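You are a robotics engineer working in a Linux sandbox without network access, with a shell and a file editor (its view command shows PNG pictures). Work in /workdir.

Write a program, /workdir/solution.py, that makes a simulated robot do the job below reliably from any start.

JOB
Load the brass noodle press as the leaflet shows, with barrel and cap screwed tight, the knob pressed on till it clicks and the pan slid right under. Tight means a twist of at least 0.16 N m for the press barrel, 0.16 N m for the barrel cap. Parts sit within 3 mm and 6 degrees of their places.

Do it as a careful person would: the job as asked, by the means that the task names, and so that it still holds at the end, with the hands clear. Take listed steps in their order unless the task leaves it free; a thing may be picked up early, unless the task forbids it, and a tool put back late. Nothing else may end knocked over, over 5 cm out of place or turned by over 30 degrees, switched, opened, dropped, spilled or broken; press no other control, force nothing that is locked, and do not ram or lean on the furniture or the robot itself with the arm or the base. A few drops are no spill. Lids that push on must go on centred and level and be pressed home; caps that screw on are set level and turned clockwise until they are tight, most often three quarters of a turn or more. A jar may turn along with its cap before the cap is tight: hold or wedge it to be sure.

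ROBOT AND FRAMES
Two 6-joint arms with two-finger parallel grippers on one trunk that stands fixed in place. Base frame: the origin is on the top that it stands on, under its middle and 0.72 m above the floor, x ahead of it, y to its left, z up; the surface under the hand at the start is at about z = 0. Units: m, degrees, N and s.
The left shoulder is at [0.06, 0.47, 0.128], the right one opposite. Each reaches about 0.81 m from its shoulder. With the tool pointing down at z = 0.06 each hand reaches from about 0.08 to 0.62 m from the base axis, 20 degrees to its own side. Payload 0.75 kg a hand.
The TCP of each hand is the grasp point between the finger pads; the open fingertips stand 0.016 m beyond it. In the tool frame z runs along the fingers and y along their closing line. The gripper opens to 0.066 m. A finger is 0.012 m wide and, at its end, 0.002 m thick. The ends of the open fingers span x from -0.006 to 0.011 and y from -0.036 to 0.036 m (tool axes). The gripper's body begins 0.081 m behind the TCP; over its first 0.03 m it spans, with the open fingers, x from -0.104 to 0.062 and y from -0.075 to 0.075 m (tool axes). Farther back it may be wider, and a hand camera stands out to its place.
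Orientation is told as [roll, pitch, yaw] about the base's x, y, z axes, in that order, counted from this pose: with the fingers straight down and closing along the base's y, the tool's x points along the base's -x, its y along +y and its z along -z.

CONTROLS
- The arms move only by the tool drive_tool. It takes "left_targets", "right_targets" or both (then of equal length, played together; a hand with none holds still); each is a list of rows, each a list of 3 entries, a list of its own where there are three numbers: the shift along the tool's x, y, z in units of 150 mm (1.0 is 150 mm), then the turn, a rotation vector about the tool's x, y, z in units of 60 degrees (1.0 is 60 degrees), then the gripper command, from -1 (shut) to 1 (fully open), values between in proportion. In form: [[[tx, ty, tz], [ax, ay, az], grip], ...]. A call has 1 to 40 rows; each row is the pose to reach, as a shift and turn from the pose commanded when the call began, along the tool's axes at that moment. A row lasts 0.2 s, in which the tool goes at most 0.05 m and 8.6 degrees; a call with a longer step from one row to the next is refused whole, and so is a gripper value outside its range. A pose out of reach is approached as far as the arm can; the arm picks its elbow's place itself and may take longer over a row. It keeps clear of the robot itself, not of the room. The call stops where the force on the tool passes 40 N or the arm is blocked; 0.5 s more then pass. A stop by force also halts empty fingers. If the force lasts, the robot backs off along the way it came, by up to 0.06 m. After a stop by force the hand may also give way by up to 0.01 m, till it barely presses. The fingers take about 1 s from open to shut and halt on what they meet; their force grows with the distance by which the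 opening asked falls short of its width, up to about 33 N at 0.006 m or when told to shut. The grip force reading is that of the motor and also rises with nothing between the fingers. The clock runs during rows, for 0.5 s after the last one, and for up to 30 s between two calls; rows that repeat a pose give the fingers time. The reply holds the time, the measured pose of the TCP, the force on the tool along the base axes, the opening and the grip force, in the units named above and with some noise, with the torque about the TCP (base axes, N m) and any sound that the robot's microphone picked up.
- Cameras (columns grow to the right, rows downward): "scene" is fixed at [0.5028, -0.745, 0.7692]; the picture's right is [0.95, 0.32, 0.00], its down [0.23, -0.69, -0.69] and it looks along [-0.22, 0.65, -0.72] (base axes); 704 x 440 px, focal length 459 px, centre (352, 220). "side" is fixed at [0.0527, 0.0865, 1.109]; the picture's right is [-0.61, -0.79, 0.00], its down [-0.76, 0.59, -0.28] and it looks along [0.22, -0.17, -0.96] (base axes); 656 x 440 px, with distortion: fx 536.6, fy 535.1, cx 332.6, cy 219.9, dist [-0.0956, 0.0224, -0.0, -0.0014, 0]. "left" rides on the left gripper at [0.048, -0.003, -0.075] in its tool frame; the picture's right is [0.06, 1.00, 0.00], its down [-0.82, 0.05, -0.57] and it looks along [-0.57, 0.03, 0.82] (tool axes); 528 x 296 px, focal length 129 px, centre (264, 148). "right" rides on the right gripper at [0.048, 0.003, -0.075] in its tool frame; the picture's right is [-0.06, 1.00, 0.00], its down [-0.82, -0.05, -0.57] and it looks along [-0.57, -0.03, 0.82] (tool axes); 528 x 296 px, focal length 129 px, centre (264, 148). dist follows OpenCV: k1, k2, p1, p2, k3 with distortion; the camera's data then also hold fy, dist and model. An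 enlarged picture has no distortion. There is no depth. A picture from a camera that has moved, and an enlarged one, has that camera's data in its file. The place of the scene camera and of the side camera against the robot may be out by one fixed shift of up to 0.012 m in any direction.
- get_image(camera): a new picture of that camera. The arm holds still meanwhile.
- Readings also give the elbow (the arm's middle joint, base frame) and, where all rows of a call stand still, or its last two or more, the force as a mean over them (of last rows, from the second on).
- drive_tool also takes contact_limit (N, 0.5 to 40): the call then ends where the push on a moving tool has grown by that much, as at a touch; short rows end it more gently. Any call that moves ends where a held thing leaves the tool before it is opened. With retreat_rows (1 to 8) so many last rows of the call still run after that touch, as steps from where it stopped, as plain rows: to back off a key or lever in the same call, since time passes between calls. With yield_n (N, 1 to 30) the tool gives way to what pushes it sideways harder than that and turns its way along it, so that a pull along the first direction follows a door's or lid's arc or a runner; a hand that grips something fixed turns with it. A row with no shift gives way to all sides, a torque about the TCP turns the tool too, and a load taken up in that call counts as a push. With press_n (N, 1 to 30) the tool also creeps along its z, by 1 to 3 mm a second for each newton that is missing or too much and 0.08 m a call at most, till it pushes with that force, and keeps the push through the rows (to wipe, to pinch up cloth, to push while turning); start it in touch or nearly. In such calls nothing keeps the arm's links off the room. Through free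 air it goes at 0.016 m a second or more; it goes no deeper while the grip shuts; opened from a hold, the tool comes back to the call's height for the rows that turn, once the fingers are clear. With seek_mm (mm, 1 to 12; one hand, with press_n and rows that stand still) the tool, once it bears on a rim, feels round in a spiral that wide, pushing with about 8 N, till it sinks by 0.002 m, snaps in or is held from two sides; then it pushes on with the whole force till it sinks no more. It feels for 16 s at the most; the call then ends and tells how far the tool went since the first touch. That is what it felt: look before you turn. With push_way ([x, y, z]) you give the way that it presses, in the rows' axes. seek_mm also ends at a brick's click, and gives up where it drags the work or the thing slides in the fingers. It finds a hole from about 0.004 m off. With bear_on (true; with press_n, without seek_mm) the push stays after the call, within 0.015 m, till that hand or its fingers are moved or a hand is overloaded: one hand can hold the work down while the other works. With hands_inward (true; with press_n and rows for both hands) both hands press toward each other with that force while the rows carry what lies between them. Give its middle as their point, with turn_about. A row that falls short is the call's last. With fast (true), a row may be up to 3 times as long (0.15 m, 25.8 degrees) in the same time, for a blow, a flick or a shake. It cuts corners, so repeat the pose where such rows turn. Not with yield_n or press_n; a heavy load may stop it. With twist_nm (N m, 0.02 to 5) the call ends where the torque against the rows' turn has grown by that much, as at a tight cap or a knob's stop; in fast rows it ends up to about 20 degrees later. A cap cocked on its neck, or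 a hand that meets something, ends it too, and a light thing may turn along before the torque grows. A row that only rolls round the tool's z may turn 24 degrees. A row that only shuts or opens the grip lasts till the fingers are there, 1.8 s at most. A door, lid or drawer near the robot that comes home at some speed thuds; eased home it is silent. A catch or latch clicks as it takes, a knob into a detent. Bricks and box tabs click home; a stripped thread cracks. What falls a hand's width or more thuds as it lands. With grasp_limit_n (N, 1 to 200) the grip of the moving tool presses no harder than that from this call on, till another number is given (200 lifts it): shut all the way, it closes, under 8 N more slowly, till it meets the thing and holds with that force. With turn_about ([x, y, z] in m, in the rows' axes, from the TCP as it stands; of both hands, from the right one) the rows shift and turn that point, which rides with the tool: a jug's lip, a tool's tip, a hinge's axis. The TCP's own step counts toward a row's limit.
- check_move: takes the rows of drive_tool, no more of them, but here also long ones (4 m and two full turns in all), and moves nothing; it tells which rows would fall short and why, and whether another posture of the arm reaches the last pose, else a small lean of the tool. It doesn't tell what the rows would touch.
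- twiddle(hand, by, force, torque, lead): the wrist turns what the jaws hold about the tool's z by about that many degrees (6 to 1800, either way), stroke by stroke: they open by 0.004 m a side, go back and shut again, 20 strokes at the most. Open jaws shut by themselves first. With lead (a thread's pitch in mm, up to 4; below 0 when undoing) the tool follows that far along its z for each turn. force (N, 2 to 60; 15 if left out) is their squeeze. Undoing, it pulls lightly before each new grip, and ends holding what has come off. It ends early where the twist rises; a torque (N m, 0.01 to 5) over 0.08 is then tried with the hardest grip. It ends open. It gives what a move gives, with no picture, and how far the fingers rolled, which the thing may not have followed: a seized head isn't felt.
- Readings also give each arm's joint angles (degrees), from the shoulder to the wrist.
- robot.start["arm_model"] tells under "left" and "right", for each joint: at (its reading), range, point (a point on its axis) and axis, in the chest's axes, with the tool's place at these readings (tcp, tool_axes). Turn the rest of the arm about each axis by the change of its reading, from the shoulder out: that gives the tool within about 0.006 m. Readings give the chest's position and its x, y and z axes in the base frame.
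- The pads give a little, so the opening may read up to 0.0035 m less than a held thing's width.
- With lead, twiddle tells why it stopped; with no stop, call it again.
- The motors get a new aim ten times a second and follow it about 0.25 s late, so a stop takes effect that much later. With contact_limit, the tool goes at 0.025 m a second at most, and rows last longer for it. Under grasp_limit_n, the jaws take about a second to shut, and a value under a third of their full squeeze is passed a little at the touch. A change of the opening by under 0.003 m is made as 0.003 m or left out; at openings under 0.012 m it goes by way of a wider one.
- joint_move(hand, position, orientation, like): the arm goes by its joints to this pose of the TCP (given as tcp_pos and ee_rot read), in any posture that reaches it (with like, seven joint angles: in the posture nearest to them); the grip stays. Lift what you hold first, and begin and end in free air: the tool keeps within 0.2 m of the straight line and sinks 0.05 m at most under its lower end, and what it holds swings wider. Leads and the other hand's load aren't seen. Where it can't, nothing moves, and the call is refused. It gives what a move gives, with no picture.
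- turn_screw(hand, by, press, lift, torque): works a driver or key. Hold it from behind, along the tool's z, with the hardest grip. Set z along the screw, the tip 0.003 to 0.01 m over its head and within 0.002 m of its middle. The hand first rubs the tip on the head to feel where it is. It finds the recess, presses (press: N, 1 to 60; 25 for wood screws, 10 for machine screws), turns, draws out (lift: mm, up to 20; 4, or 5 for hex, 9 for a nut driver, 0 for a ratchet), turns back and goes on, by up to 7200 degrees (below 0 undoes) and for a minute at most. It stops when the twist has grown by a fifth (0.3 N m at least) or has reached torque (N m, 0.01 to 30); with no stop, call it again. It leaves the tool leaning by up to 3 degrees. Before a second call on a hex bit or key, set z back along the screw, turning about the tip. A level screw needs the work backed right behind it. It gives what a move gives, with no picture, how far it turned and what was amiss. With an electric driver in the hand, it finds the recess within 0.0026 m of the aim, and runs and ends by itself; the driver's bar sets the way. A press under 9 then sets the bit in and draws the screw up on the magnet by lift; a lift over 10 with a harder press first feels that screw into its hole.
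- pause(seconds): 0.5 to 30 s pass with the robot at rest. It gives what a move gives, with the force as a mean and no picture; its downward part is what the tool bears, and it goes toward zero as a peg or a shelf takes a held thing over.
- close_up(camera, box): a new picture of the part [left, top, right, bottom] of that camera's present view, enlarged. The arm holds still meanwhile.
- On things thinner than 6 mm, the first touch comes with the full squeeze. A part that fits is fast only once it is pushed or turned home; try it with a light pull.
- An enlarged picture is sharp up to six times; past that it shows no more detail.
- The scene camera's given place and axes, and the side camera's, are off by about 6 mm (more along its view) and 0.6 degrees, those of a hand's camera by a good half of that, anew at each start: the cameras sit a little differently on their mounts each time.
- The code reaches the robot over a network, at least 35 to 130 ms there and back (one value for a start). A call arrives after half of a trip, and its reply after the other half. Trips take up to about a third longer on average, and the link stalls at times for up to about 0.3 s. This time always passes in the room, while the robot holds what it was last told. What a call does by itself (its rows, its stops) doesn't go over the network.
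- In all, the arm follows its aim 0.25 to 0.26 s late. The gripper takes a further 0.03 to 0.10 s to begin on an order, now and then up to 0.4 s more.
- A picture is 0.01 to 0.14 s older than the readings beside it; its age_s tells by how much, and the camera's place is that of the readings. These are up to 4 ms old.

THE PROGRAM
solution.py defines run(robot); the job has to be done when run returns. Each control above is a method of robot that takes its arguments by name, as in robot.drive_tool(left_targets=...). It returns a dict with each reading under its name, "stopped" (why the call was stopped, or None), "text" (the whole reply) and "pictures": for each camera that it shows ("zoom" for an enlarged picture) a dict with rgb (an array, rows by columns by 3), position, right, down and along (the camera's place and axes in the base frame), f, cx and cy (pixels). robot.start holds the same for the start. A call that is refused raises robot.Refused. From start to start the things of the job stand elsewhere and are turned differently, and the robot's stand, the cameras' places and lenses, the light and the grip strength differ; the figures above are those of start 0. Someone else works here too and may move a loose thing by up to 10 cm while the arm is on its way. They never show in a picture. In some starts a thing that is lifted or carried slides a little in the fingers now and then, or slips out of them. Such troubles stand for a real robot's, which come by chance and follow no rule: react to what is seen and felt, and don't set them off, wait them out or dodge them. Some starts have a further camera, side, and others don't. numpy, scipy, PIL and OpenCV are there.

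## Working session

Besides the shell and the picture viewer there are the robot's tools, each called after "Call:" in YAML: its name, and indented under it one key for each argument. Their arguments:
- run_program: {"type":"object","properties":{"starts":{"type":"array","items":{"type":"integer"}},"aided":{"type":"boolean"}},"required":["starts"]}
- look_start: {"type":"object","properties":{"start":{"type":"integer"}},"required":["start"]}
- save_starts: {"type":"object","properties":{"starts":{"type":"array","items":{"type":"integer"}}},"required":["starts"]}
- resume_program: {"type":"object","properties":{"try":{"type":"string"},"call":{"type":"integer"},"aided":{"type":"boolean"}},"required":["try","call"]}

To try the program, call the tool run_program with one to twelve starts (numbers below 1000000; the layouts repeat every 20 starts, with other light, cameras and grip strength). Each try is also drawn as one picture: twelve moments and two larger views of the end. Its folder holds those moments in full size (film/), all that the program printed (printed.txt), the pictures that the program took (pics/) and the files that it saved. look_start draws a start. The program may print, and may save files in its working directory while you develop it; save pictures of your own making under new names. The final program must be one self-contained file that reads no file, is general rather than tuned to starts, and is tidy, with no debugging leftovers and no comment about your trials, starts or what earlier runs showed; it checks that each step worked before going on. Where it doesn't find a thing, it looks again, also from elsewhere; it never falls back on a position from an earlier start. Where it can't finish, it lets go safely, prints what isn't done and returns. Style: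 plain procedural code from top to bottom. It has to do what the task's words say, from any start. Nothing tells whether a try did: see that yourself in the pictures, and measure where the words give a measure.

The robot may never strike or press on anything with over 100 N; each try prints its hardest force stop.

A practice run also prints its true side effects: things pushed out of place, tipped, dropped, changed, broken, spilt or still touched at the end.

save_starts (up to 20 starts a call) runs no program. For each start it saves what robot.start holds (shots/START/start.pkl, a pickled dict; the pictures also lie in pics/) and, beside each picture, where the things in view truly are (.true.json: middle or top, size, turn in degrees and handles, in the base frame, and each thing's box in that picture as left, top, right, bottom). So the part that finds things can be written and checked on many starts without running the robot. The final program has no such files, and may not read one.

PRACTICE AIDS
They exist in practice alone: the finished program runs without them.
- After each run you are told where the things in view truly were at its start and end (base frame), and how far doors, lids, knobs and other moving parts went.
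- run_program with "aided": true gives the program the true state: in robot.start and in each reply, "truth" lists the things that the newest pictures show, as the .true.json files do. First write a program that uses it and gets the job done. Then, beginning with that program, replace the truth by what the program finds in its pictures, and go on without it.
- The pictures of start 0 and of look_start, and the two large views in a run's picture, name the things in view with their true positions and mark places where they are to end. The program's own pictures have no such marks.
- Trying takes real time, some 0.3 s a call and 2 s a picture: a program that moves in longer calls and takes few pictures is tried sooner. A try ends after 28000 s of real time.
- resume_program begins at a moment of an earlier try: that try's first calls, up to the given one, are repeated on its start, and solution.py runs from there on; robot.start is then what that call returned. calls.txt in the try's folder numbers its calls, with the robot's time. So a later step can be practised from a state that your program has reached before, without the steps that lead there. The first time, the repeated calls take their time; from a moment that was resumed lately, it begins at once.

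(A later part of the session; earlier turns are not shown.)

```bash
cd /workdir && cat build.sh && grep -n '"pole"' src/*.py && grep -n 'yaw - 10\|pole / 0.018\|PAN_STOPS' src/*.py && diff -r src dev/src_055 | head -300
```

```text
#!/bin/bash
# usage: build.sh            final program
#        build.sh dev/x.py   with development hooks
cd /workdir
if [ $# -eq 0 ]; then cat src/*.py > solution.py; else cat src/*.py dev/hooks.py "$@" > solution.py; fi
python3 -m py_compile solution.py && python3 -m pyflakes solution.py 2>/dev/null | head
src/5_room.py:23:    "pole": [rod(26, 0, 900)],
src/5_room.py:70:    fixed = [("pole", POLE), ("pole foot", np.eye(4))]
src/9_job.py:246:PAN_STOPS = [-0.0597, -0.0517, -0.0277, -0.0037]
src/9_job.py:249:def pan_track(world, first=-np.inf, last=PAN_STOPS[-1]):
src/9_job.py:257:    for x in np.arange(PAN_STOPS[-1], max(first - 0.006, -0.15), -0.008):
src/9_job.py:258:        sides, yaws = np.mgrid[side - 10:side + 11, yaw - 10:yaw + 11].reshape(2, -1)
src/9_job.py:262:        cost = np.maximum(1 - legs / 0.003, 0) ** 2 + np.maximum(1 - pole / 0.018, 0) ** 2
src/9_job.py:291:    *track, last = pan_track(world, last=PAN_STOPS[0])
src/9_job.py:319:    return PAN_STOPS[0] - 0.015 < x < 0.02 and abs(y) < 0.015 and 0.008 < z < 0.03
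src/9_job.py:338:    seat = world["things"]["stand"] @ shift(PAN_STOPS[-1], 0, 0.014)
src/9_job.py:341:        arm, x = enter_pan(world), PAN_STOPS[0]
src/9_job.py:342:    for stop in [stop for stop in PAN_STOPS[1:-1] if stop > x + 0.005] + PAN_STOPS[-1:]:
src/9_job.py:355:    if not shows or np.hypot(min(x - PAN_STOPS[-1], 0), y) > 0.0022:
diff -r src/5_room.py dev/src_055/5_room.py
23c23
<     "pole": [rod(26, 0, 900)],
---
>     "pole": [rod(18, 0, 900)],
diff -r src/7_find.py dev/src_055/7_find.py
112,113c112
<     votes = [min(table.max(), share) for table, _, share in matches]
<     return sum(votes) / (sum(share for _, _, share in matches) + 0.8)
---
>     return sum(table.max() for table, _, _ in matches) / (sum(share for _, _, share in matches) + 0.8)
162c161
<     return 0.5 * (max(vote, 0) + found["score"] * ramp(found["count"], 10, 80)) - 0.04 * unusual
---
>     return 0.5 * (max(vote, 0) + found["score"]) - 0.04 * unusual
diff -r src/8_handle.py dev/src_055/8_handle.py
157c157
<     if creep(arm, things[name] @ grip, PAD) > (0.011 if name == "pan" else 0.003):
---
>     if creep(arm, things[name] @ grip, PAD) > (0.007 if name == "pan" else 0.003):
diff -r src/9_job.py dev/src_055/9_job.py
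26c26
<         view["sure"] = found["score"] > 0.35 and found["score"] * found["count"] > 13
---
>         view["sure"] = found["score"] > 0.35 and found["count"] > 15
228c228
<     begin, sunk = true_tool(arm), 0.0
---
>     joints, begin = true_joints(arm), true_tool(arm)
230,231c230
<         reply = push(arm, joints_for(arm, raised(begin, -sunk)), np.array([0, 0, -force]))
<         sunk = (begin - true_tool(arm))[Z, 3]
---
>         reply = push(arm, joints, np.array([0, 0, -force]))
234c233
<         if force == 62 or reply["stopped"] or sunk > 0.01:
---
>         if force == 62 or reply["stopped"] or (begin - true_tool(arm))[Z, 3] > 0.012:
245,246c244,245
< # The pan's x in the stand's frame: where the hand may let go to take a new grip, and last the back stop.
< PAN_STOPS = [-0.0597, -0.0517, -0.0277, -0.0037]
---
> # The pan's x in the stand's frame: where it may first be let go, where again, and at the back stop.
> PAN_STOPS = [-0.0597, -0.0277, -0.0037]
258c257
<         sides, yaws = np.mgrid[side - 10:side + 11, yaw - 10:yaw + 11].reshape(2, -1)
---
>         sides, yaws = np.mgrid[side - 10:side + 11, yaw - 6:yaw + 7].reshape(2, -1)
262,263c261,262
<         cost = np.maximum(1 - legs / 0.003, 0) ** 2 + np.maximum(1 - pole / 0.018, 0) ** 2
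<         k = np.argmin(cost + 0.002 * abs(sides - side + 8 * np.tan(yaw * DEG)) + 0.004 * abs(yaws - yaw))
---
>         cost = np.maximum(1 - legs / 0.003, 0) ** 2 + np.maximum(1 - pole / 0.012, 0) ** 2
>         k = np.argmin(cost + 0.002 * abs(sides) + 0.004 * abs(yaws))
327,335d325
< def push_home(arm, way):
<     """Lets the held pan settle flat on the plate, takes it again and pushes it lightly against the back stop."""
<     relax(arm)
<     set_grip(arm, open_width("pan"))
<     set_grip(arm, 0)
<     push(arm, true_joints(arm), 3 * way)
<     relax(arm)
< 
< 
349,351c339,341
<     go_straight(arm, raised(aim(world, arm, seat), 0.008), 0.008, free=False)
<     creep(arm, raised(aim(world, arm, seat), -0.002), arm["held"][1][:3, 3], 0.002)
<     push_home(arm, seat[:3, X])
---
>     snug = seat @ shift(0.001, 0, 0)
>     go_straight(arm, raised(aim(world, arm, snug), 0.008), 0.008, free=False)
>     creep(arm, raised(aim(world, arm, snug), -0.002), arm["held"][1][:3, 3], 0.002)
```

```bash
cd /workdir && sed -i 's/rod(26, 0, 900)/rod(22, 0, 900)/' src/5_room.py && sed -i 's/yaw - 10:yaw + 11/yaw - 6:yaw + 7/; s#pole / 0.018#pole / 0.012#' src/9_job.py && sed -n 215,440p src/9_job.py && cat dev/t27.py && cat dev/r.py
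```

```text
    go_straight(arm, raised(true_tool(arm), 0.005), 0.005, free=False)
    go_straight(arm, true_tool(arm) @ shift(0, 0, -0.06), 0.012)


def press_knob(world, name):
    """Sets the knob on the rod and presses it until it clicks, while the other hand holds the rod."""
    gate, rest, end = HEIGHTS[name]
    world["things"]["piston"] = on_axis(world, HEIGHTS["piston"][2])
    arm = fetch(world, name, [on_axis(world, end), on_axis(world, gate + 0.022)])
    holder = other_arm(world, arm)
    hold_rod(world, holder)
    sight_rod(world, holder)
    enter(world, arm, rod_tip(world), gate - rest, 0.004)
    begin, sunk = true_tool(arm), 0.0
    for force in range(14, 64, 4):
        reply = push(arm, joints_for(arm, raised(begin, -sunk)), np.array([0, 0, -force]))
        sunk = (begin - true_tool(arm))[Z, 3]
        if any(sound in str(reply.get("heard")) for sound in ("snap", "click")):
            break
        if force == 62 or reply["stopped"] or sunk > 0.01:
            raise Setback("the knob did not click")
    relax(arm)
    release(world, arm)
    world["things"][name] = raised(rod_tip(world), end - gate)
    world["fitted"].add(name)
    go_straight(arm, raised(true_tool(arm), 0.035), 0.01)
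    leave_rod(holder)
    park(world, holder)


# The pan's x in the stand's frame: where the hand may let go to take a new grip, and last the back stop.
PAN_STOPS = [-0.0597, -0.0517, -0.0277, -0.0037]


def pan_track(world, first=-np.inf, last=PAN_STOPS[-1]):
    """Poses of the pan from in front of the stand up to the back stop, or a stretch of them.

    The track swerves where the robot's pole is in the way.
    """
    stand, rim = world["things"]["stand"], skin("pan", 0.004)
    rim = rim[rim[:, Z] > 0.036] * [1, 1, 0.5]
    track, side, yaw = [], 0, 0
    for x in np.arange(PAN_STOPS[-1], max(first - 0.006, -0.15), -0.008):
        sides, yaws = np.mgrid[side - 10:side + 11, yaw - 6:yaw + 7].reshape(2, -1)
        poses = stand @ shift(x, sides * MM, 0.014) @ turn(Z, yaws * DEG)
        legs = distance_to(apply(poses, rim), "stand", stand).min(1)
        pole = distance_to(apply(poses, rim), "pole foot", np.eye(4)).min(1)
        cost = np.maximum(1 - legs / 0.003, 0) ** 2 + np.maximum(1 - pole / 0.012, 0) ** 2
        k = np.argmin(cost + 0.002 * abs(sides - side + 8 * np.tan(yaw * DEG)) + 0.004 * abs(yaws - yaw))
        track, side, yaw = [poses[k]] * int(x < last + 0.001) + track, sides[k], yaws[k]
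        if distance_to(apply(raised(poses[k], 0.045), rim), "stand", stand).min() > 0.009:
            break
    return track


def guide(world, arm, track):
    """Leads the held pan through poses as far as it will go.

    Returns the true joint angles at the beginning and at each pose that it has reached.
    """
    error, trail = aim(world, arm, track[0]) @ arm["held"][1] @ inv(track[0]), [true_joints(arm)]
    for pose in track:
        for _ in range(5):
            make_up(arm, error @ pose @ inv(arm["held"][1]))
            off = (inv(error @ pose) @ true_tool(arm) @ arm["held"][1])[:3, 3]
            if (off[X] > -0.002 and abs(off[Y]) < 0.002) or norm(arm["force"]) > 18:
                break
        if off[X] < -0.004 or norm(arm["force"]) > 18:
            relax(arm)
            break
        trail.append(true_joints(arm))
    return trail


def enter_pan(world):
    """Carries the pan to the stand and brings its front half in between the legs. Returns the arm."""
    *track, last = pan_track(world, last=PAN_STOPS[0])
    track = [raised(pose, 0.01) for pose in [*track, last]] + [raised(last, 0.002)]
    arm = fetch(world, "pan", [*track[::-1], raised(track[0], 0.025)])
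    close_in(arm, raised(aim(world, arm, track[0]), 0.008))
    for side in (0, -0.004, 0.004):
        trial = [pose @ shift(0, side * ramp(k, len(track) - 2, 3), 0) for k, pose in enumerate(track)]
        close_in(arm, aim(world, arm, trial[0]))
        trail = guide(world, arm, trial)
        if len(trail) >= len(trial):
            return arm
        follow(arm, trail[::-1], 0.01, free=False)
    raise Setback("the pan jams between the legs")


def take_handle(world, track):
    """Grips the handle of the pan that lies in the stand, in a way that suits the track ahead. Returns the arm."""
    choices = np.array([shift(-along, 0, 0.004) @ grips("pan") for along in (0, 0.01, 0.02)])
    way = [*track[::-1], raised(track[0], 0.05)]
    arm = min(world["arms"].values(), key=lambda arm: effort(world, arm, "pan", way, choices).min())
    park(world, other_arm(world, arm))
    reach_round(world, arm, "pan", best_grip(world, arm, "pan", way, choices))
    grasp(world, arm, "pan")
    return arm


def pan_is_in(world, pose):
    """Tells whether a pan at this pose is in between the legs."""
    x, y, z = (inv(world["things"]["stand"]) @ pose)[:3, 3]
    return PAN_STOPS[0] - 0.015 < x < 0.02 and abs(y) < 0.015 and 0.008 < z < 0.03


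def on_plate(world, pose):
    """The pose of a pan that has come down on the stand's plate."""
    return raised(levelled(pose), 0.014 - pose[Z, 3])


def push_home(arm, way):
    """Lets the held pan settle flat on the plate, takes it again and pushes it lightly against the back stop."""
    relax(arm)
    set_grip(arm, open_width("pan"))
    set_grip(arm, 0)
    push(arm, true_joints(arm), 3 * way)
    relax(arm)


def slide_pan(world, name):
    """Slides the pan under the press, right up to the back stop."""
    seat = world["things"]["stand"] @ shift(PAN_STOPS[-1], 0, 0.014)
    arm, x = None, place_at_press(world, name)[X]
    if not pan_is_in(world, world["things"][name]):
        arm, x = enter_pan(world), PAN_STOPS[0]
    for stop in [stop for stop in PAN_STOPS[1:-1] if stop > x + 0.005] + PAN_STOPS[-1:]:
        track, x = pan_track(world, min(x, stop), stop), stop
        if arm is not None and not np.isfinite(effort(world, arm, name, track, holds(arm)).min()):
            let_go(world, arm)
        if arm is None or arm["held"] is None:
            arm = take_handle(world, track)
        guide(world, arm, track)
    go_straight(arm, raised(aim(world, arm, seat), 0.008), 0.008, free=False)
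    creep(arm, raised(aim(world, arm, seat), -0.002), arm["held"][1][:3, 3], 0.002)
    push_home(arm, seat[:3, X])
    let_go(world, arm)
    shows = inspect(world, arm, name, [on_plate(world, world["things"][name]), seat])
    x, y, _ = place_at_press(world, name)
    if not shows or np.hypot(min(x - PAN_STOPS[-1], 0), y) > 0.0022:
        raise Setback("the pan does not seem to be right under the press")


# ---------------------------------------------------------------- the job

def back_off(world, arm):
    """Brings a hand into free air. It lets go of a pan that is between the legs."""
    if arm["held"] and arm["held"][0] == "pan" and pan_is_in(world, true_tool(arm) @ arm["held"][1]):
        release(world, arm)
    if arm["held"]:
        lift(world, arm)
    else:
        set_grip(arm, max(arm["asked"], arm["opening"] + 0.025))
        go_straight(arm, raised(true_tool(arm), 0.01) @ shift(0, 0, -0.045), 0.01, free=False)
    reset_command(arm)


def clear_hands(world):
    """After a setback, frees the hands, puts down what they hold and parks them."""
    for arm in world["arms"].values():
        if has_lost(arm):
            name, pose = arm["held"]
            world["things"][name], arm["held"] = true_tool(arm) @ pose, None
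    busy = [arm for arm in world["arms"].values() if arm["held"] or not is_parked(arm)]
    for arm in busy:
        relax(arm)
    for arm in sorted(busy, key=lambda arm: arm["held"] is None):
        back_off(world, arm)
    for arm in sorted(busy, key=lambda arm: arm["held"] is not None):
        if arm["held"]:
            put_aside(world, arm)
        park(world, arm)


def find_again(world, name):
    """Finds out where a part is now: at the press if it was there last, else anywhere."""
    last, guesses = world["things"].get(name), []
    if last is not None and name == "pan" and pan_is_in(world, last):
        guesses = [on_plate(world, last)]
    if last is not None and name != "pan" and norm(place_at_press(world, name)[:2]) < 0.015:
        gate, rest, end = HEIGHTS[name]
        guesses = [on_axis(world, height) for height in (rest, end, gate)]
    arm = nearest_arm(world)
    for heading in (0, 45, -45) if guesses else ():
        travel(world, arm, viewpoint(world, arm, apply(guesses[0], middle_of(name)), 0.19, heading * DEG, 42 * DEG))
        if inspect(world, arm, name, guesses):
            return
    park(world, arm)
    survey(world, [name], fallen=True)
    if name not in world["things"]:
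        raise Setback(f"the {name} is nowhere to be seen")


STEPS = [("die cup", [put_in]), ("dough", [put_in]), ("barrel", [put_in, screw]), ("piston", [put_in]),
         ("cap", [put_in, screw]), ("knob", [press_knob]), ("pan", [slide_pan])]


def fit_part(world, name, actions):
    """Does one step of the leaflet, trying again after setbacks. From the second on, it shuns the grip that failed."""
    world["shunned"] = []
    for attempt in range(8):
        try:
            if attempt > 0:
                clear_hands(world)
            if name not in world["fitted"]:
                if attempt > 0 or name not in world["things"]:
                    find_again(world, name)
                for action in actions:
                    action(world, name)
            world["fitted"].add(name)
            return
        except (Setback, world["robot"].Refused) as trouble:
            print(f"Setback: {trouble}.")
            if attempt > 0:
                world["shunned"] += world["last_grip"]
    raise Setback(f"the {name} could not be fitted")


def run(robot):
    world = new_world(robot)
    try:
        get_bearings(world)
        survey(world, ["leaflet", "colander", "barrel", "cap", "die cup", "knob", "saucer", "dough", "pan", "piston"])
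        for name, actions in STEPS:
            fit_part(world, name, actions)
import pickle,glob,sys,numpy as np
np.set_printoptions(precision=1,suppress=True,linewidth=220)
exec(''.join(open(f).read() for f in sorted(glob.glob('/workdir/src/*.py'))))
balls=hand_balls(open_width('pan')); G=grips('pan')
for f in sorted(glob.glob('/workdir/runs/064_start[12][02468]1/ck_knob.pkl')):
    w,c,s=pickle.load(open(f,'rb')); S=w['things']['stand']; arm=w['arms']['right']
    full=pan_track(w); print(f[14:27],S[:2,3]*1000,arm['offsets']/DEG,[tuple(np.round(np.r_[(inv(S)@t)[:2,3]*1000,heading_of(t)/DEG]).astype(int).tolist()) for t in full[:9]])
    *tr,last=pan_track(w,last=PAN_STOPS[0]); tr=[raised(p,0.01) for p in [*tr,last]]+[raised(last,0.002)]
    way0=[*tr[::-1],raised(tr[0],0.025)]
    E=effort(w,arm,'pan',way0,G)[:,0]; F=effort(w,arm,'pan',lifting(w['things']['pan']),G)[:,0]
    for k in (12,13,14):
        J=joints_for(arm,np.array([p@G[k,0] for p in tr])); R=tool_at(arm,J-arm['offsets']); P=apply(R,balls[:,:3])
        print('   ',k,'%.2f + %.2f = %.2f'%(E[k],F[k],E[k]+F[k]),1000*clearance(w,arm,J,balls,['pan']),'read pole',1000*(distance_to(P,'pole',POLE)-balls[:,3]).min(1))
import glob as _glob
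_RESUME='x'
def new_world(robot):
    def d(f):
        w,_,_s=_pickle.load(open(f,'rb'))
        return sum(norm(a['read']-joints_for(a,read_pose(robot.start,h))) for h,a in w['arms'].items())
    f=min(_glob.glob('/workdir/runs/064_start[12][02468]1/ck_knob.pkl'),key=d); say('resume',f,d(f))
    return restore(robot,f)
```

```bash
cd /workdir && cat src/8_handle.py && cat src/5_room.py
```

```text
# ---------------------------------------------------------------- planning grips

# For each part: height of the pads on its axis, its width there, and the grip's force.
GRIPS = {"die cup": (0.016, 0.038, 200), "dough": (0.034, 0.03, 3), "barrel": (0.055, 0.0458, 200),
         "piston": (0.072, 0.0098, 200), "cap": (0.012, 0.0556, 200), "knob": (0.022, 0.042, 200),
         "pan": (0.026, 0.014, 200)}
TILTS = np.arange(-142.5, 143, 7.5) * DEG


def grips(name):
    """Tool poses in a part's frame, by kind and spin. The spins of one kind hold a round part alike."""
    height = GRIPS[name][0]
    if name == "pan":
        tilts, flips = np.arange(-22.5, 61, 7.5) * DEG, turn(Z, np.array([0, np.pi]))[:, None]
        return (hand_pose(-0.065, 0, height, 0, tilts) @ flips @ shift(*-PAD)).reshape(-1, 1, 4, 4)
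    heights = np.where((abs(TILTS) > 91 * DEG) & (name in HOLES), 2 * middle_of(name)[Z] - height, height)
    return hand_pose(0, 0, heights[:, None], SPINS[None], TILTS[:, None]) @ shift(*-PAD)


def open_width(name):
    return min(GRIPS[name][1] + (0.02 if name == "pan" else 0.03), OPEN)


def effort(world, arm, name, poses, choices):
    """How awkward each of the grips is for taking a part through the poses; inf where it cannot."""
    tools = np.array([pose @ choices for pose in poses])
    joints = joints_for(arm, tools)
    room, tilt = slack(arm, joints).min(0), lean_of(tools[0] @ DOWN)
    good = (room > 1 * DEG) & (np.abs(np.diff(joints, axis=0)).max((0, -1)) < 60 * DEG) & (tilt < 80 * DEG)
    gaps = np.zeros(room.shape)
    if good.any():
        gaps[good] = clearance(world, arm, joints[:, good].reshape(-1, 6), hand_balls(open_width(name)),
                               [name]).reshape(len(tools), -1).min(0)
    cost = (ramp(room, 15 * DEG, 0) ** 2 + 2 * ramp(joints[..., 2].min(0), 70 * DEG, 17 * DEG) ** 2
            + 2 * ramp(gaps, 0.025, 0) ** 2 + tilt ** 2 + 3 * abs(tools[0, ..., Z, Y])
            + 0.1 * abs(joints[0, ..., 3]) + 0.1 * abs(joints[0, ..., 5]))
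    for tool in world["shunned"]:
        apart = inv(tool) @ tools[0]
        angle = np.arccos(np.clip((np.trace(apart, axis1=-2, axis2=-1) - 2) / 2, -1, 1))
        cost += 1.5 * ramp(norm(apart[..., :3, 3]), 0.05, 0.03) * ramp(angle, 55 * DEG, 20 * DEG)
    return np.where(good & (gaps > 0.002), cost, np.inf)


def best_grip(world, arm, name, poses, choices):
    costs = effort(world, arm, name, poses, choices)
    if not np.isfinite(costs.min()):
        raise Setback(f"the {arm['hand']} hand has no grip for the {name}")
    grip = choices[np.unravel_index(np.argmin(costs), costs.shape)]
    world["last_grip"] = [poses[0] @ grip]
    return grip


def lifting(pose):
    return [pose, raised(pose, 0.05)]


def efforts(world, name, poses):
    """The least effort for each arm and kind of grip."""
    return np.array([effort(world, arm, name, poses, grips(name)).min(1) for arm in world["arms"].values()])


def rest_places(world, name, lean):
    """Poses on the table with room for a part and a hand, the handiest first."""
    spots = np.stack(np.meshgrid(np.arange(0.08, 0.46, 0.02), np.arange(-0.4, 0.41, 0.02), [0.0]), -1).reshape(-1, 3)
    others = obstacles(world, [name])
    gaps = np.min([distance_to(spots, *thing) for thing in others], 0)
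    chosen = []
    for k in np.argsort(0.15 * abs(spots[:, Y]) + 0.1 * abs(spots[:, X] - 0.22) - np.minimum(gaps, 0.11)):
        if gaps[k] > 0.04 and all(norm(spots[k] - spot) > 0.08 for spot in chosen):
            chosen.append(spots[k])
    headings = range(0, 360, 45 if lean or name == "pan" else 360)
    places = [at_rest(name, spot, lean, heading * DEG) for spot in chosen[:7] for heading in headings]
    points = skin(name, 0.012)
    return [place for place in places if least_gap(apply(place, points), others) > 0.02]


def plan(world, name, way):
    """Chooses arm and kind of grip to take a part along a way.

    Where no single grip does that well, it also gives a place to put the part down in between.
    """
    pose = world["things"][name]
    first, last = efforts(world, name, lifting(pose)), efforts(world, name, way)
    costs, rest = first + last, None
    least, floor = costs.min(), first.min() + last.min()
    for lean in (0, *[lean for lean in LEANS[name] if abs(lean - 90) < 30 and lean_of(pose) > 45 * DEG]):
        for place in rest_places(world, name, lean) if least > floor + 3 else ():
            between = efforts(world, name, lifting(place))
            total = (first + between).min() + (between + last).min() + 1
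            if total < least:
                least, costs, rest = total, first + between, place
    if not np.isfinite(least):
        raise Setback(f"no hand can take the {name} from where it is")
    which, kind = np.unravel_index(np.argmin(costs), costs.shape)
    return list(world["arms"].values())[which], kind, rest


# ---------------------------------------------------------------- taking and leaving

def refit(world, arm, name, reach):
    """Looks at a part and corrects its pose, which may be off by reach. Returns the view."""
    body, guesses, others = SHAPES[name], [world["things"][name]], bodies(world, [name])
    view = look(world, arm, corners(name, guesses[0], 1.5 * reach))
    if reach > 0.005 and name != "pan":
        guesses.append(slide(view, body, guesses[0], reach, open_part(view, bodies(world, [name, "saucer"])))[0])
    spread = [reach, reach, 0.001, 0.008, 0.008, 0.15]
    found = max((fit([view], body, pose, spread, 0.5 * reach, others) for pose in guesses), key=lambda f: f["score"])
    if found["score"] < 0.65:
        wider = fit([view], body, found["pose"], [0.01, 0.01, *spread[2:]], 0.008, others)
        found = wider if wider["score"] > found["score"] + 0.1 else found
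    if found["score"] < 0.4:
        raise Setback(f"the {name} is not where it was")
    world["things"][name] = found["pose"]
    return view


def load_shape(arm):
    """The held part's body. The dough is as thin as the fingers have squeezed it."""
    name, pose = arm["held"]
    thin = min(arm["opening"] / GRIPS[name][1], 1) if name == "dough" else 1
    return moved(SHAPES[name], inv(pose) @ np.diag([1, thin, 1, 1]) @ pose)


def fit_load(world, arm, views, tool):
    """Measures how the held part sits in the fingers. Where the views do not show it, the last measure stands."""
    name, pose = arm["held"]
    body, others, best = load_shape(arm), bodies(world, [name]), dict(score=0.0)
    for size in (1, 3):
        if best["score"] < 0.6:
            spread = [0.002 * size, 0.001, 0.002 * size, 0.012, 0.04 * size, 0.02]
            found = fit(views, body, tool @ pose, spread, 0.003 * size, others, tool @ shift(*PAD))
            best = found if found["score"] > best["score"] + 0.05 else best
    if best["score"] > 0.35:
        arm["held"] = name, inv(tool) @ best["pose"]


def see_load(world, arm):
    name, pose = arm["held"]
    view = look(world, arm, corners(name, true_tool(arm) @ pose, 0.008))
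    fit_load(world, arm, [view], view["tool"])
    arm["held"] = name, inv(view["tool"]) @ right_way_round([view], name, view["tool"] @ arm["held"][1])


def reach_round(world, arm, name, grip):
    """Brings the open fingers down on both sides of a part, looking at it on the way."""
    things = world["things"]
    tool = things[name] @ grip
    above = corners(name, things[name])[:, Z].max() - apply(tool, PAD)[Z] + 0.02
    arm["asked"] = open_width(name)
    travel(world, arm, raised(tool, above + 0.015))
    for height, reach in [(above, 0.005), (0.008, 0.004)]:
        refit(world, arm, name, reach)
        creep(arm, raised(things[name] @ grip, height), PAD, step=0.004, give=0.012)
    refit(world, arm, name, 0.003)
    if creep(arm, things[name] @ grip, PAD) > (0.011 if name == "pan" else 0.003):
        raise Setback(f"the fingers do not get round the {name}")


def grasp(world, arm, name):
    """Shuts the fingers on a part and checks its width."""
    _, width, force = GRIPS[name]
    pose = inv(true_tool(arm)) @ world["things"][name]
    set_grip(arm, 0, force)
    if not width - (0.009 if name == "dough" else 0.005) < arm["opening"] < width + 0.003:
        raise Setback(f"the fingers missed the {name}")
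    gripped = [-0.065 * (name == "pan"), 0, GRIPS[name][0]]
    arm["held"], arm["gripped"] = (name, shift(0, -apply(pose, gripped)[Y], 0) @ pose), arm["opening"]
    del world["things"][name]


def lift(world, arm):
    """Lifts the held part straight up until it is clear of everything."""
    name, pose = arm["held"]
    points = apply(true_tool(arm) @ pose, skin(name, 0.012))
    for height in (0.04, 0.06, 0.08):
        if least_gap(points + [0, 0, height], obstacles(world)) > 0.007:
            break
    go_straight(arm, raised(true_tool(arm), height), 0.01)


def take(world, arm, name, kind):
    """Grips a part and lifts it. Tells whether it did so and the part lay the way round that it was thought to."""
    things, choices = world["things"], grips(name)[kind]
    axis, tool = things[name][:3, Z], things[name] @ best_grip(world, arm, name, lifting(things[name]), choices)
    bearing = np.arctan2(*(tool[:3, 3] - arm["shoulder"])[[Y, X]])
    heading = (heading_of(tool @ DOWN) - bearing + np.pi) % (2 * np.pi) - np.pi
    arm["asked"] = OPEN
    travel(world, arm, viewpoint(world, arm, apply(things[name], middle_of(name)), 0.22, heading, lean_of(tool @ DOWN)))
    view = refit(world, arm, name, 0.02)
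    things[name] = right_way_round([view], name, things[name])
    if things[name][:3, Z] @ axis < 0:
        return False
    reach_round(world, arm, name, best_grip(world, arm, name, lifting(things[name]), choices))
    grasp(world, arm, name)
    lift(world, arm)
    see_load(world, arm)
    return (true_tool(arm) @ arm["held"][1])[:3, Z] @ axis > 0


def release(world, arm):
    name, pose = arm["held"]
    world["things"][name], arm["held"] = true_tool(arm) @ pose, None
    set_grip(arm, open_width(name))


def let_go(world, arm):
    """Opens the fingers and lifts them off the part."""
    release(world, arm)
    go_straight(arm, raised(true_tool(arm), 0.035), 0.01)


def holds(arm):
    """The tool's poses in the held part's frame; a round part may be spun."""
    name, pose = arm["held"]
    return turn(Z, np.zeros(1) if name == "pan" else SPINS) @ inv(pose)


def carry(world, arm, way):
    """Brings the held part to the last pose of a way, spun so that the arm can go the rest of it."""
    travel(world, arm, way[-1] @ best_grip(world, arm, arm["held"][0], way, holds(arm)))


def tool_for(arm, pose, tool):
    """The tool pose that gives the held part a pose, a round part spun as it is at the given tool pose."""
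    name, held = arm["held"]
    return pose @ turn(Z, 0 if name == "pan" else heading_of(levelled(inv(pose) @ tool @ held))) @ inv(held)


def put_down(world, arm, place):
    name = arm["held"][0]
    carry(world, arm, lifting(place))
    see_load(world, arm)
    goal = tool_for(arm, place, true_tool(arm))
    go_straight(arm, raised(goal, 0.012), 0.01)
    creep(arm, raised(goal, -0.001 if name == "dough" else -0.005), PAD)
    let_go(world, arm)
    pose = world["things"][name]
    world["things"][name] = raised(pose, place[Z, 3] - pose[Z, 3])


def fetch(world, name, way):
    """Gets a part into a hand that can take it along the way, and brings it to the way's last pose."""
    for _ in range(6):
        for arm in world["arms"].values():
            if arm["held"] and np.isfinite(effort(world, arm, name, way, holds(arm)).min()):
                carry(world, arm, way)
                return arm
            if arm["held"]:
                put_aside(world, arm)
        park_both(world)
        if name == "dough":
            ends = [world["things"][name], end_for_end(name, world["things"][name])]
            world["things"][name] = min(ends, key=lambda end: (efforts(world, name, lifting(end))
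                                                               + efforts(world, name, way)).min() + lean_of(end))
        arm, kind, rest = plan(world, name, way)
        if take(world, arm, name, kind) and rest is not None:
            put_down(world, arm, rest)
    raise Setback(f"no grip brings the {name} to the press")


def put_aside(world, arm):
    """Puts the held part down on a free spot of the table."""
    name = arm["held"][0]
    for place in [place for lean in LEANS[name] for place in rest_places(world, name, lean)]:
        if np.isfinite(effort(world, arm, name, lifting(place), holds(arm)).min()):
            return put_down(world, arm, place)
    raise Setback(f"there is no place to put the {name} down")


# ---------------------------------------------------------------- keeping clear

def rod(radius, low, high):
    return (-radius, radius, -radius, radius, low, high, radius)


# Hulls are boxes (x from, to, y from, to, z from, to) with upright edges rounded by a radius.
HULLS = {
    "stand": [(-42, 42, -70, 70, 74, 90, 0), (-85, 62, -78, 78, 0, 14, 0), (-40, 40, 46, 64, 0, 90, 0),
              (-40, 40, -64, -46, 0, 90, 0), (-15, 15, -105, 105, 0, 9, 0), rod(23.5, 90, 97)],
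    "die cup": [rod(19, 0, 17)],
    "dough": [rod(15, 0, 45)],
    "barrel": [rod(28, 0, 14.4), rod(23, 0, 80)],
    "piston": [rod(19, 0, 11), rod(5, 0, 88)],
    "cap": [rod(28, 0, 16.4)],
    "knob": [rod(14, 0, 15), rod(21, 15, 31)],
    "pan": [(-50, 50, -43, 43, 0, 40, 9), (-99, -50, -6, 6, 18, 38, 0)],
    "leaflet": [(0, 120, -210, 210, 0, 306, 0)],
    "saucer": [rod(43, 0, 6)],
    "colander": [rod(85, 0, 45), rod(105, 0, 80), rod(122, 80, 125), rod(150, 115, 127)],
    "pole": [rod(22, 0, 900)],
    "pole foot": [rod(50, 0, 43), (-36, 36, -36, 36, 0, 58, 4), rod(32, 0, 98)],
    "arm base": [rod(105, 0, 25), rod(70, 0, 170)],
    "forearm": [rod(45, -60, 340)],
    "hand": [(-9, 16, -40, 40, -25, 16, 0), (-20, 29, -48, 48, -81, -25, 0), (-31, 64, -76, 76, -120, -68, 20),
             (-115, 0, -28, 28, -155, -92, 0), rod(42, -240, -110)],
}
POLE = shift(0, 0, 0.09) @ turn(Y, -16 * DEG)


def hand_balls(opening):
    """Balls (x, y, z, radius) that fill the gripper, in the tool frame."""
    balls = [(x, y, -90, 19) for x in (-12, 12) for y in range(-57, 58, 19)]
    balls += [(50, 0, -79, 14), (34, 0, -94, 12), (-38, 0, -128, 20), (-60, 0, -128, 20)]
    balls += [(x, y, z, 16) for x, z in [(-76, -136), (-87, -124), (-98, -112)] for y in (-11, 11)]
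    balls += [(0, 0, z, 42) for z in (-130, -165, -200)]
    for z in np.linspace(14.3, -70, 13):
        low, high, thick = (np.interp(z, FINGER[:, 0], column) for column in FINGER.T[1:])
        balls += [(x, side * (opening / MM / 2 + y), z, 1) for x in np.linspace(low + 1, high - 1, 3)
                  for y in (1, thick - 1) for side in (1, -1)]
    return np.array(balls) * MM


def skin(name, spacing):
    """Points spread over a thing's edges."""
    edges = SHAPES[name]["edges"]
    points = (edges[:, 0] + np.linspace(0, 1, 25)[:, None, None] * (edges[:, 1] - edges[:, 0])).reshape(-1, 3)
    return points[np.unique(np.round(points / spacing), axis=0, return_index=True)[1]]


def distance_to(points, name, pose):
    """The distance of points from a thing's hull, below 0 inside it."""
    local, nearest = apply(inv(pose), points) / MM, np.inf
    for *spans, radius in HULLS[name]:
        low, high = np.reshape(spans, (3, 2)).T
        beyond = abs(local - (low + high) / 2) - (high - low) / 2 + [radius, radius, 0]
        across = norm(np.maximum(beyond[..., :2], 0)) + np.minimum(beyond[..., :2].max(-1), 0) - radius
        both = np.stack([across, beyond[..., Z]], -1)
        nearest = np.minimum(nearest, norm(np.maximum(both, 0)) + np.minimum(both.max(-1), 0))
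    return nearest * MM


def least_gap(points, things):
    return min(distance_to(points, *thing).min() for thing in things)


def obstacles(world, skip=()):
    fixed = [("pole", POLE), ("pole foot", np.eye(4))]
    fixed += [("arm base", shift(*arm["shoulder"][:2], 0)) for arm in world["arms"].values()]
    return fixed + [(name, pose) for name, pose in world["things"].items() if name not in skip]


def other_arm(world, arm):
    return next(other for other in world["arms"].values() if other is not arm)


def clearance(world, arm, joints, balls, skip=()):
    """For each set of true joint angles, the least gap between arm and room."""
    forearm, tool = links(arm, np.atleast_2d(joints))
    points = np.concatenate([apply(tool, balls[:, :3]), apply(forearm, np.outer([0.1, 0.17, 0.24], [0, 0, 1]))], 1)
    radii = np.r_[balls[:, 3], [0.04] * 3]
    gaps = points[..., Z] + 0.006 * (radii < 0.002)
    other = other_arm(world, arm)
    for name, pose in [*obstacles(world, skip), *zip(("forearm", "hand"), links(other, true_joints(other)))]:
        near = norm(points - pose[:3, 3]).min(1) < norm(np.abs(HULLS[name]).max(0)[:6].reshape(3, 2).max(1)) * MM + 0.1
        gaps[near] = np.minimum(gaps[near], distance_to(points[near], name, pose))
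    return np.minimum((gaps - radii).min(1), 0.05)


def arm_balls(arm):
    """The balls of the hand, and points on what it holds as balls of no size."""
    points = apply(arm["held"][1], skin(arm["held"][0], 0.012)) if arm["held"] else np.zeros((0, 3))
    return np.concatenate([hand_balls(arm["opening"]), np.pad(points, [(0, 0), (0, 1)])])


def find_route(world, arm, ends, wide):
    """The shortest free route between two sets of true joint angles, over a cloud of waypoints; or None.

    Away from the ends it keeps a gap as wide as given to everything.
    """
    balls, random = arm_balls(arm), np.random.default_rng(int(wide / MM))
    gaps, spots = clearance(world, arm, ends, balls), tool_at(arm, ends)[:, :3, 3]

    def free(joints):
        away = norm(tool_at(arm, joints)[:, None, :3, 3] - spots)
        return clearance(world, arm, joints, balls) > np.minimum((gaps - 0.002 + 4 * wide * away).min(1), wide)

    def passable(first, last):
        path = np.array(steps_between(arm, first, last, 0.012))
        return all(free(path[k::4]).all() for k in (2, 0, 1, 3) if k < len(path))

    @lru_cache(None)
    def linked(i, j):
        return i == j or passable(points[i], points[j])

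    if passable(*ends):
        return ends[1:]
    shares = np.clip(random.uniform(-0.7, 1.7, (240, 1)) + np.eye(6)[5] * random.normal(0, 0.4, (240, 1)), 0, 1)
    sideways = 0.6 + 2 * norm(spots[1] - spots[0])
    offsets = random.normal((0, 0, 0.9), (sideways, sideways, 0.6), (240, 3)) * random.uniform(0.02, 0.16, (240, 1))
    points = joints_for(arm, shift(*offsets.T) @ tool_at(arm, ends[0] + shares * (ends[1] - ends[0])))
    points = np.concatenate([ends, points[(slack(arm, points) > 0) & free(points)]])
    lengths = norm((points[:, None] - points) * [1, 1, 1, 0.6, 0.6, 0.2]) + 0.05 * (1 - np.eye(len(points)))
    order = np.argsort(lengths[0, :, None] + lengths + lengths[1], axis=None)
    for i, j in zip(*np.unravel_index(order, lengths.shape)):
        if linked.cache_info().misses < 600 and linked(0, i) and linked(j, 1) and linked(i, j):
            return points[[k for k in dict.fromkeys((i, j, 1)) if k != 0]]
    return None


def travel(world, arm, goal):
    """Moves the tool to a pose through free air."""
    ends = np.array([true_joints(arm), joints_for(arm, goal)])
    if slack(arm, ends[1]) < -2 * DEG:
        raise Setback(f"the {arm['hand']} arm cannot reach the place")
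    for wide in (0.025, 0.018, 0.013, 0.009):
        route = find_route(world, arm, ends, wide)
        if route is not None:
            return follow(arm, route, 0.045 if arm["held"] is None else 0.035)
    raise Setback(f"the {arm['hand']} arm has no free way")


def parking(arm):
    return hand_pose(0.24, 0.48 * SIDE[arm["hand"]], 0.3)


def is_parked(arm):
    return norm(true_tool(arm)[:3, 3] - parking(arm)[:3, 3]) < 0.05


def park(world, arm):
    if not is_parked(arm):
        travel(world, arm, parking(arm))


def park_both(world):
    """Parks the hands, the one farther from the stand first."""
    stand = world["things"]["stand"][:2, 3]
    for arm in sorted(world["arms"].values(), key=lambda arm: -norm(true_tool(arm)[:2, 3] - stand)):
        park(world, arm)
```

```bash
cd /workdir && ls runs/066_* runs | tail -60 && python3 dev/t27.py
```

```text
056_start99
057_start100
057_start1004
057_start102
057_start103
057_start105
057_start107
057_start108
057_start109
057_start110
057_start111
057_start113
057_start116
058_start102
059_start102
060_start105
061_start120
061_start121
061_start122
061_start125
061_start126
061_start127
061_start132
061_start133
061_start134
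061_start135
061_start137
061_start139
062_start121
063_start121
064_start141
064_start143
064_start144
064_start146
064_start148
064_start154
064_start158
064_start161
064_start181
064_start201
064_start221
064_start241
065_start181
066_start201
067_start221
068_start241
069_start181
070_start1
071_start1
072_start221
073_start241
074_start201

runs/066_start201:
calls.txt
ck_pan.pkl
film.png
log.txt
printed.txt
solution.py
064_start141/ [183.2 -52.2] [-0.7 -0.4  0.5  0.8 -0.3  0.7] [(-116, -32, 26), (-108, -28, 26), (-100, -24, 26), (-92, -18, 22), (-84, -11, 16), (-76, -6, 10), (-68, -4, 7), (-60, -2, 4), (-52, -1, 2)]
    12 inf + 0.39 = inf [ 13.9  13.9  15.3  16.    9.2   0.6  -7.5 -15.6 -15.6] read pole [10.9 11.2 11.9 11.6 15.6 25.1 28.3 25.3 24. ]
    13 1.03 + 0.27 = 1.30 [13.6 14.4 13.9 10.8 11.7  9.7 10.1 11.  10.3] read pole [10.2 11.  11.4  7.   6.7 14.  23.3 17.5 16.9]
    14 1.70 + 0.17 = 1.88 [14.1 13.8 14.8  7.7  3.4  8.2  9.  15.2 13.6] read pole [11.6 10.5 10.8  4.9 -1.2  2.7 11.3 16.2 15.9]
064_start161/ [183.9 -51.6] [-0.8 -0.6  0.7  0.8 -0.5  0.9] [(-116, -32, 26), (-108, -28, 26), (-100, -24, 26), (-92, -19, 22), (-84, -11, 16), (-76, -6, 10), (-68, -4, 7), (-60, -2, 4), (-52, -1, 2)]
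    12 inf + 0.39 = inf [ 13.5  13.7  15.2  16.7   9.1   0.5  -7.6 -15.7 -15.7] read pole [ 9.8 10.3 11.  11.3 14.7 24.2 27.8 24.7 23.5]
    13 1.08 + 0.26 = 1.34 [13.4 14.  13.7 11.5 12.   9.3 10.3 10.8 10.3] read pole [ 9.1  9.9 10.5  6.8  5.7 13.1 22.5 17.  16.4]
    14 1.69 + 0.17 = 1.86 [13.7 13.5 14.5  8.3  3.5  8.7  9.2 14.6 13.7] read pole [10.5  9.4  9.7  4.8 -2.3  1.8 10.4 15.7 15.3]
064_start181/ [183.6 -52.4] [-0.8 -0.4  0.4  0.8 -0.2  1.1] [(-116, -32, 25), (-108, -28, 25), (-100, -24, 25), (-92, -18, 22), (-84, -11, 16), (-76, -6, 10), (-68, -4, 7), (-60, -2, 4), (-52, -1, 2)]
    12 inf + 0.39 = inf [ 13.3  13.5  15.1  16.3   9.2   0.6  -7.5 -15.7 -15.7] read pole [10.9 11.  11.7 11.8 15.5 24.9 29.2 26.1 24.9]
    13 1.02 + 0.26 = 1.28 [13.3 13.5 13.2 11.1 12.1  9.8 10.4 10.9 10.3] read pole [10.  10.8 10.9  7.3  6.7 13.9 23.1 18.5 17.9]
    14 1.66 + 0.17 = 1.83 [13.3 13.3 13.8  7.9  3.7  8.6  9.4 15.2 13.9] read pole [11.  10.  10.4  5.3 -1.1  2.6 11.  17.2 16.8]
064_start201/ [182.2 -51.3] [-0.6 -0.5  0.6  0.8 -0.4  0.6] [(-116, -33, 26), (-108, -29, 26), (-100, -25, 26), (-92, -20, 24), (-84, -12, 18), (-76, -7, 12), (-68, -4, 7), (-60, -2, 4), (-52, -1, 2)]
    12 inf + 0.39 = inf [ 14.1  13.9  15.1  16.4   9.1   0.4  -7.8 -15.9 -15.9] read pole [11.1 11.6 12.2 12.8 14.9 23.6 27.6 24.6 23.3]
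    13 1.11 + 0.26 = 1.37 [13.6 14.7 14.  12.5 11.  12.4  9.  10.6 10.1] read pole [10.5 11.2 11.7  9.4  6.8 12.9 23.  16.8 16.2]
    14 1.64 + 0.17 = 1.81 [14.3 13.8 14.7 10.8  3.8  6.8  8.  14.1 12.5] read pole [11.9 10.8 11.1  8.5  0.   2.2 11.  15.5 15.2]
064_start221/ [178.9 -51.9] [-0.  -0.7  0.7  0.7 -0.3  1.1] [(-116, -34, 26), (-108, -30, 26), (-100, -25, 26), (-92, -20, 24), (-84, -12, 18), (-76, -7, 12), (-68, -4, 7), (-60, -2, 4), (-52, -1, 2)]
    12 inf + 0.39 = inf [ 14.   14.   13.8  14.5   9.1   0.5  -7.8 -15.9 -15.9] read pole [11.7 12.3 12.2 12.9 15.3 24.  28.1 25.2 23.9]
    13 1.32 + 0.26 = 1.59 [13.6 14.3 13.4 11.2  8.7 11.9  7.  10.7 10.1] read pole [11.1 11.8 11.6  9.4  6.9 13.2 23.4 17.1 16.5]
    14 1.89 + 0.17 = 2.06 [15.2 14.1 13.5 10.4  2.1  4.1  6.2 10.9 10.1] read pole [12.5 11.3 10.8  8.3 -0.   2.3 11.2 15.7 15.4]
064_start241/ [184.7 -53.2] [-0.9 -0.5  0.6  0.8 -0.2  0.6] [(-116, -31, 25), (-108, -27, 25), (-100, -23, 25), (-92, -17, 20), (-84, -10, 14), (-76, -5, 8), (-68, -3, 5), (-60, -2, 4), (-52, -1, 2)]
    12 inf + 0.40 = inf [ 13.6  14.   15.8  17.1   9.1   0.5  -7.6 -15.6 -15.6] read pole [10.3 10.1 11.  11.  16.  25.7 24.3 25.6 24.4]
    13 1.22 + 0.27 = 1.48 [13.9 13.8 13.7 10.9 13.3  8.  10.7 11.  10.4] read pole [ 9.3 10.2 10.   5.4  6.4 14.9 19.7 18.  17.5]
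    14 1.62 + 0.17 = 1.79 [13.6 13.7 14.   6.5  4.   7.5  9.5 16.2 15.3] read pole [10.2  9.2  9.8  2.2 -2.5  3.1 12.3 16.8 16.5]
```

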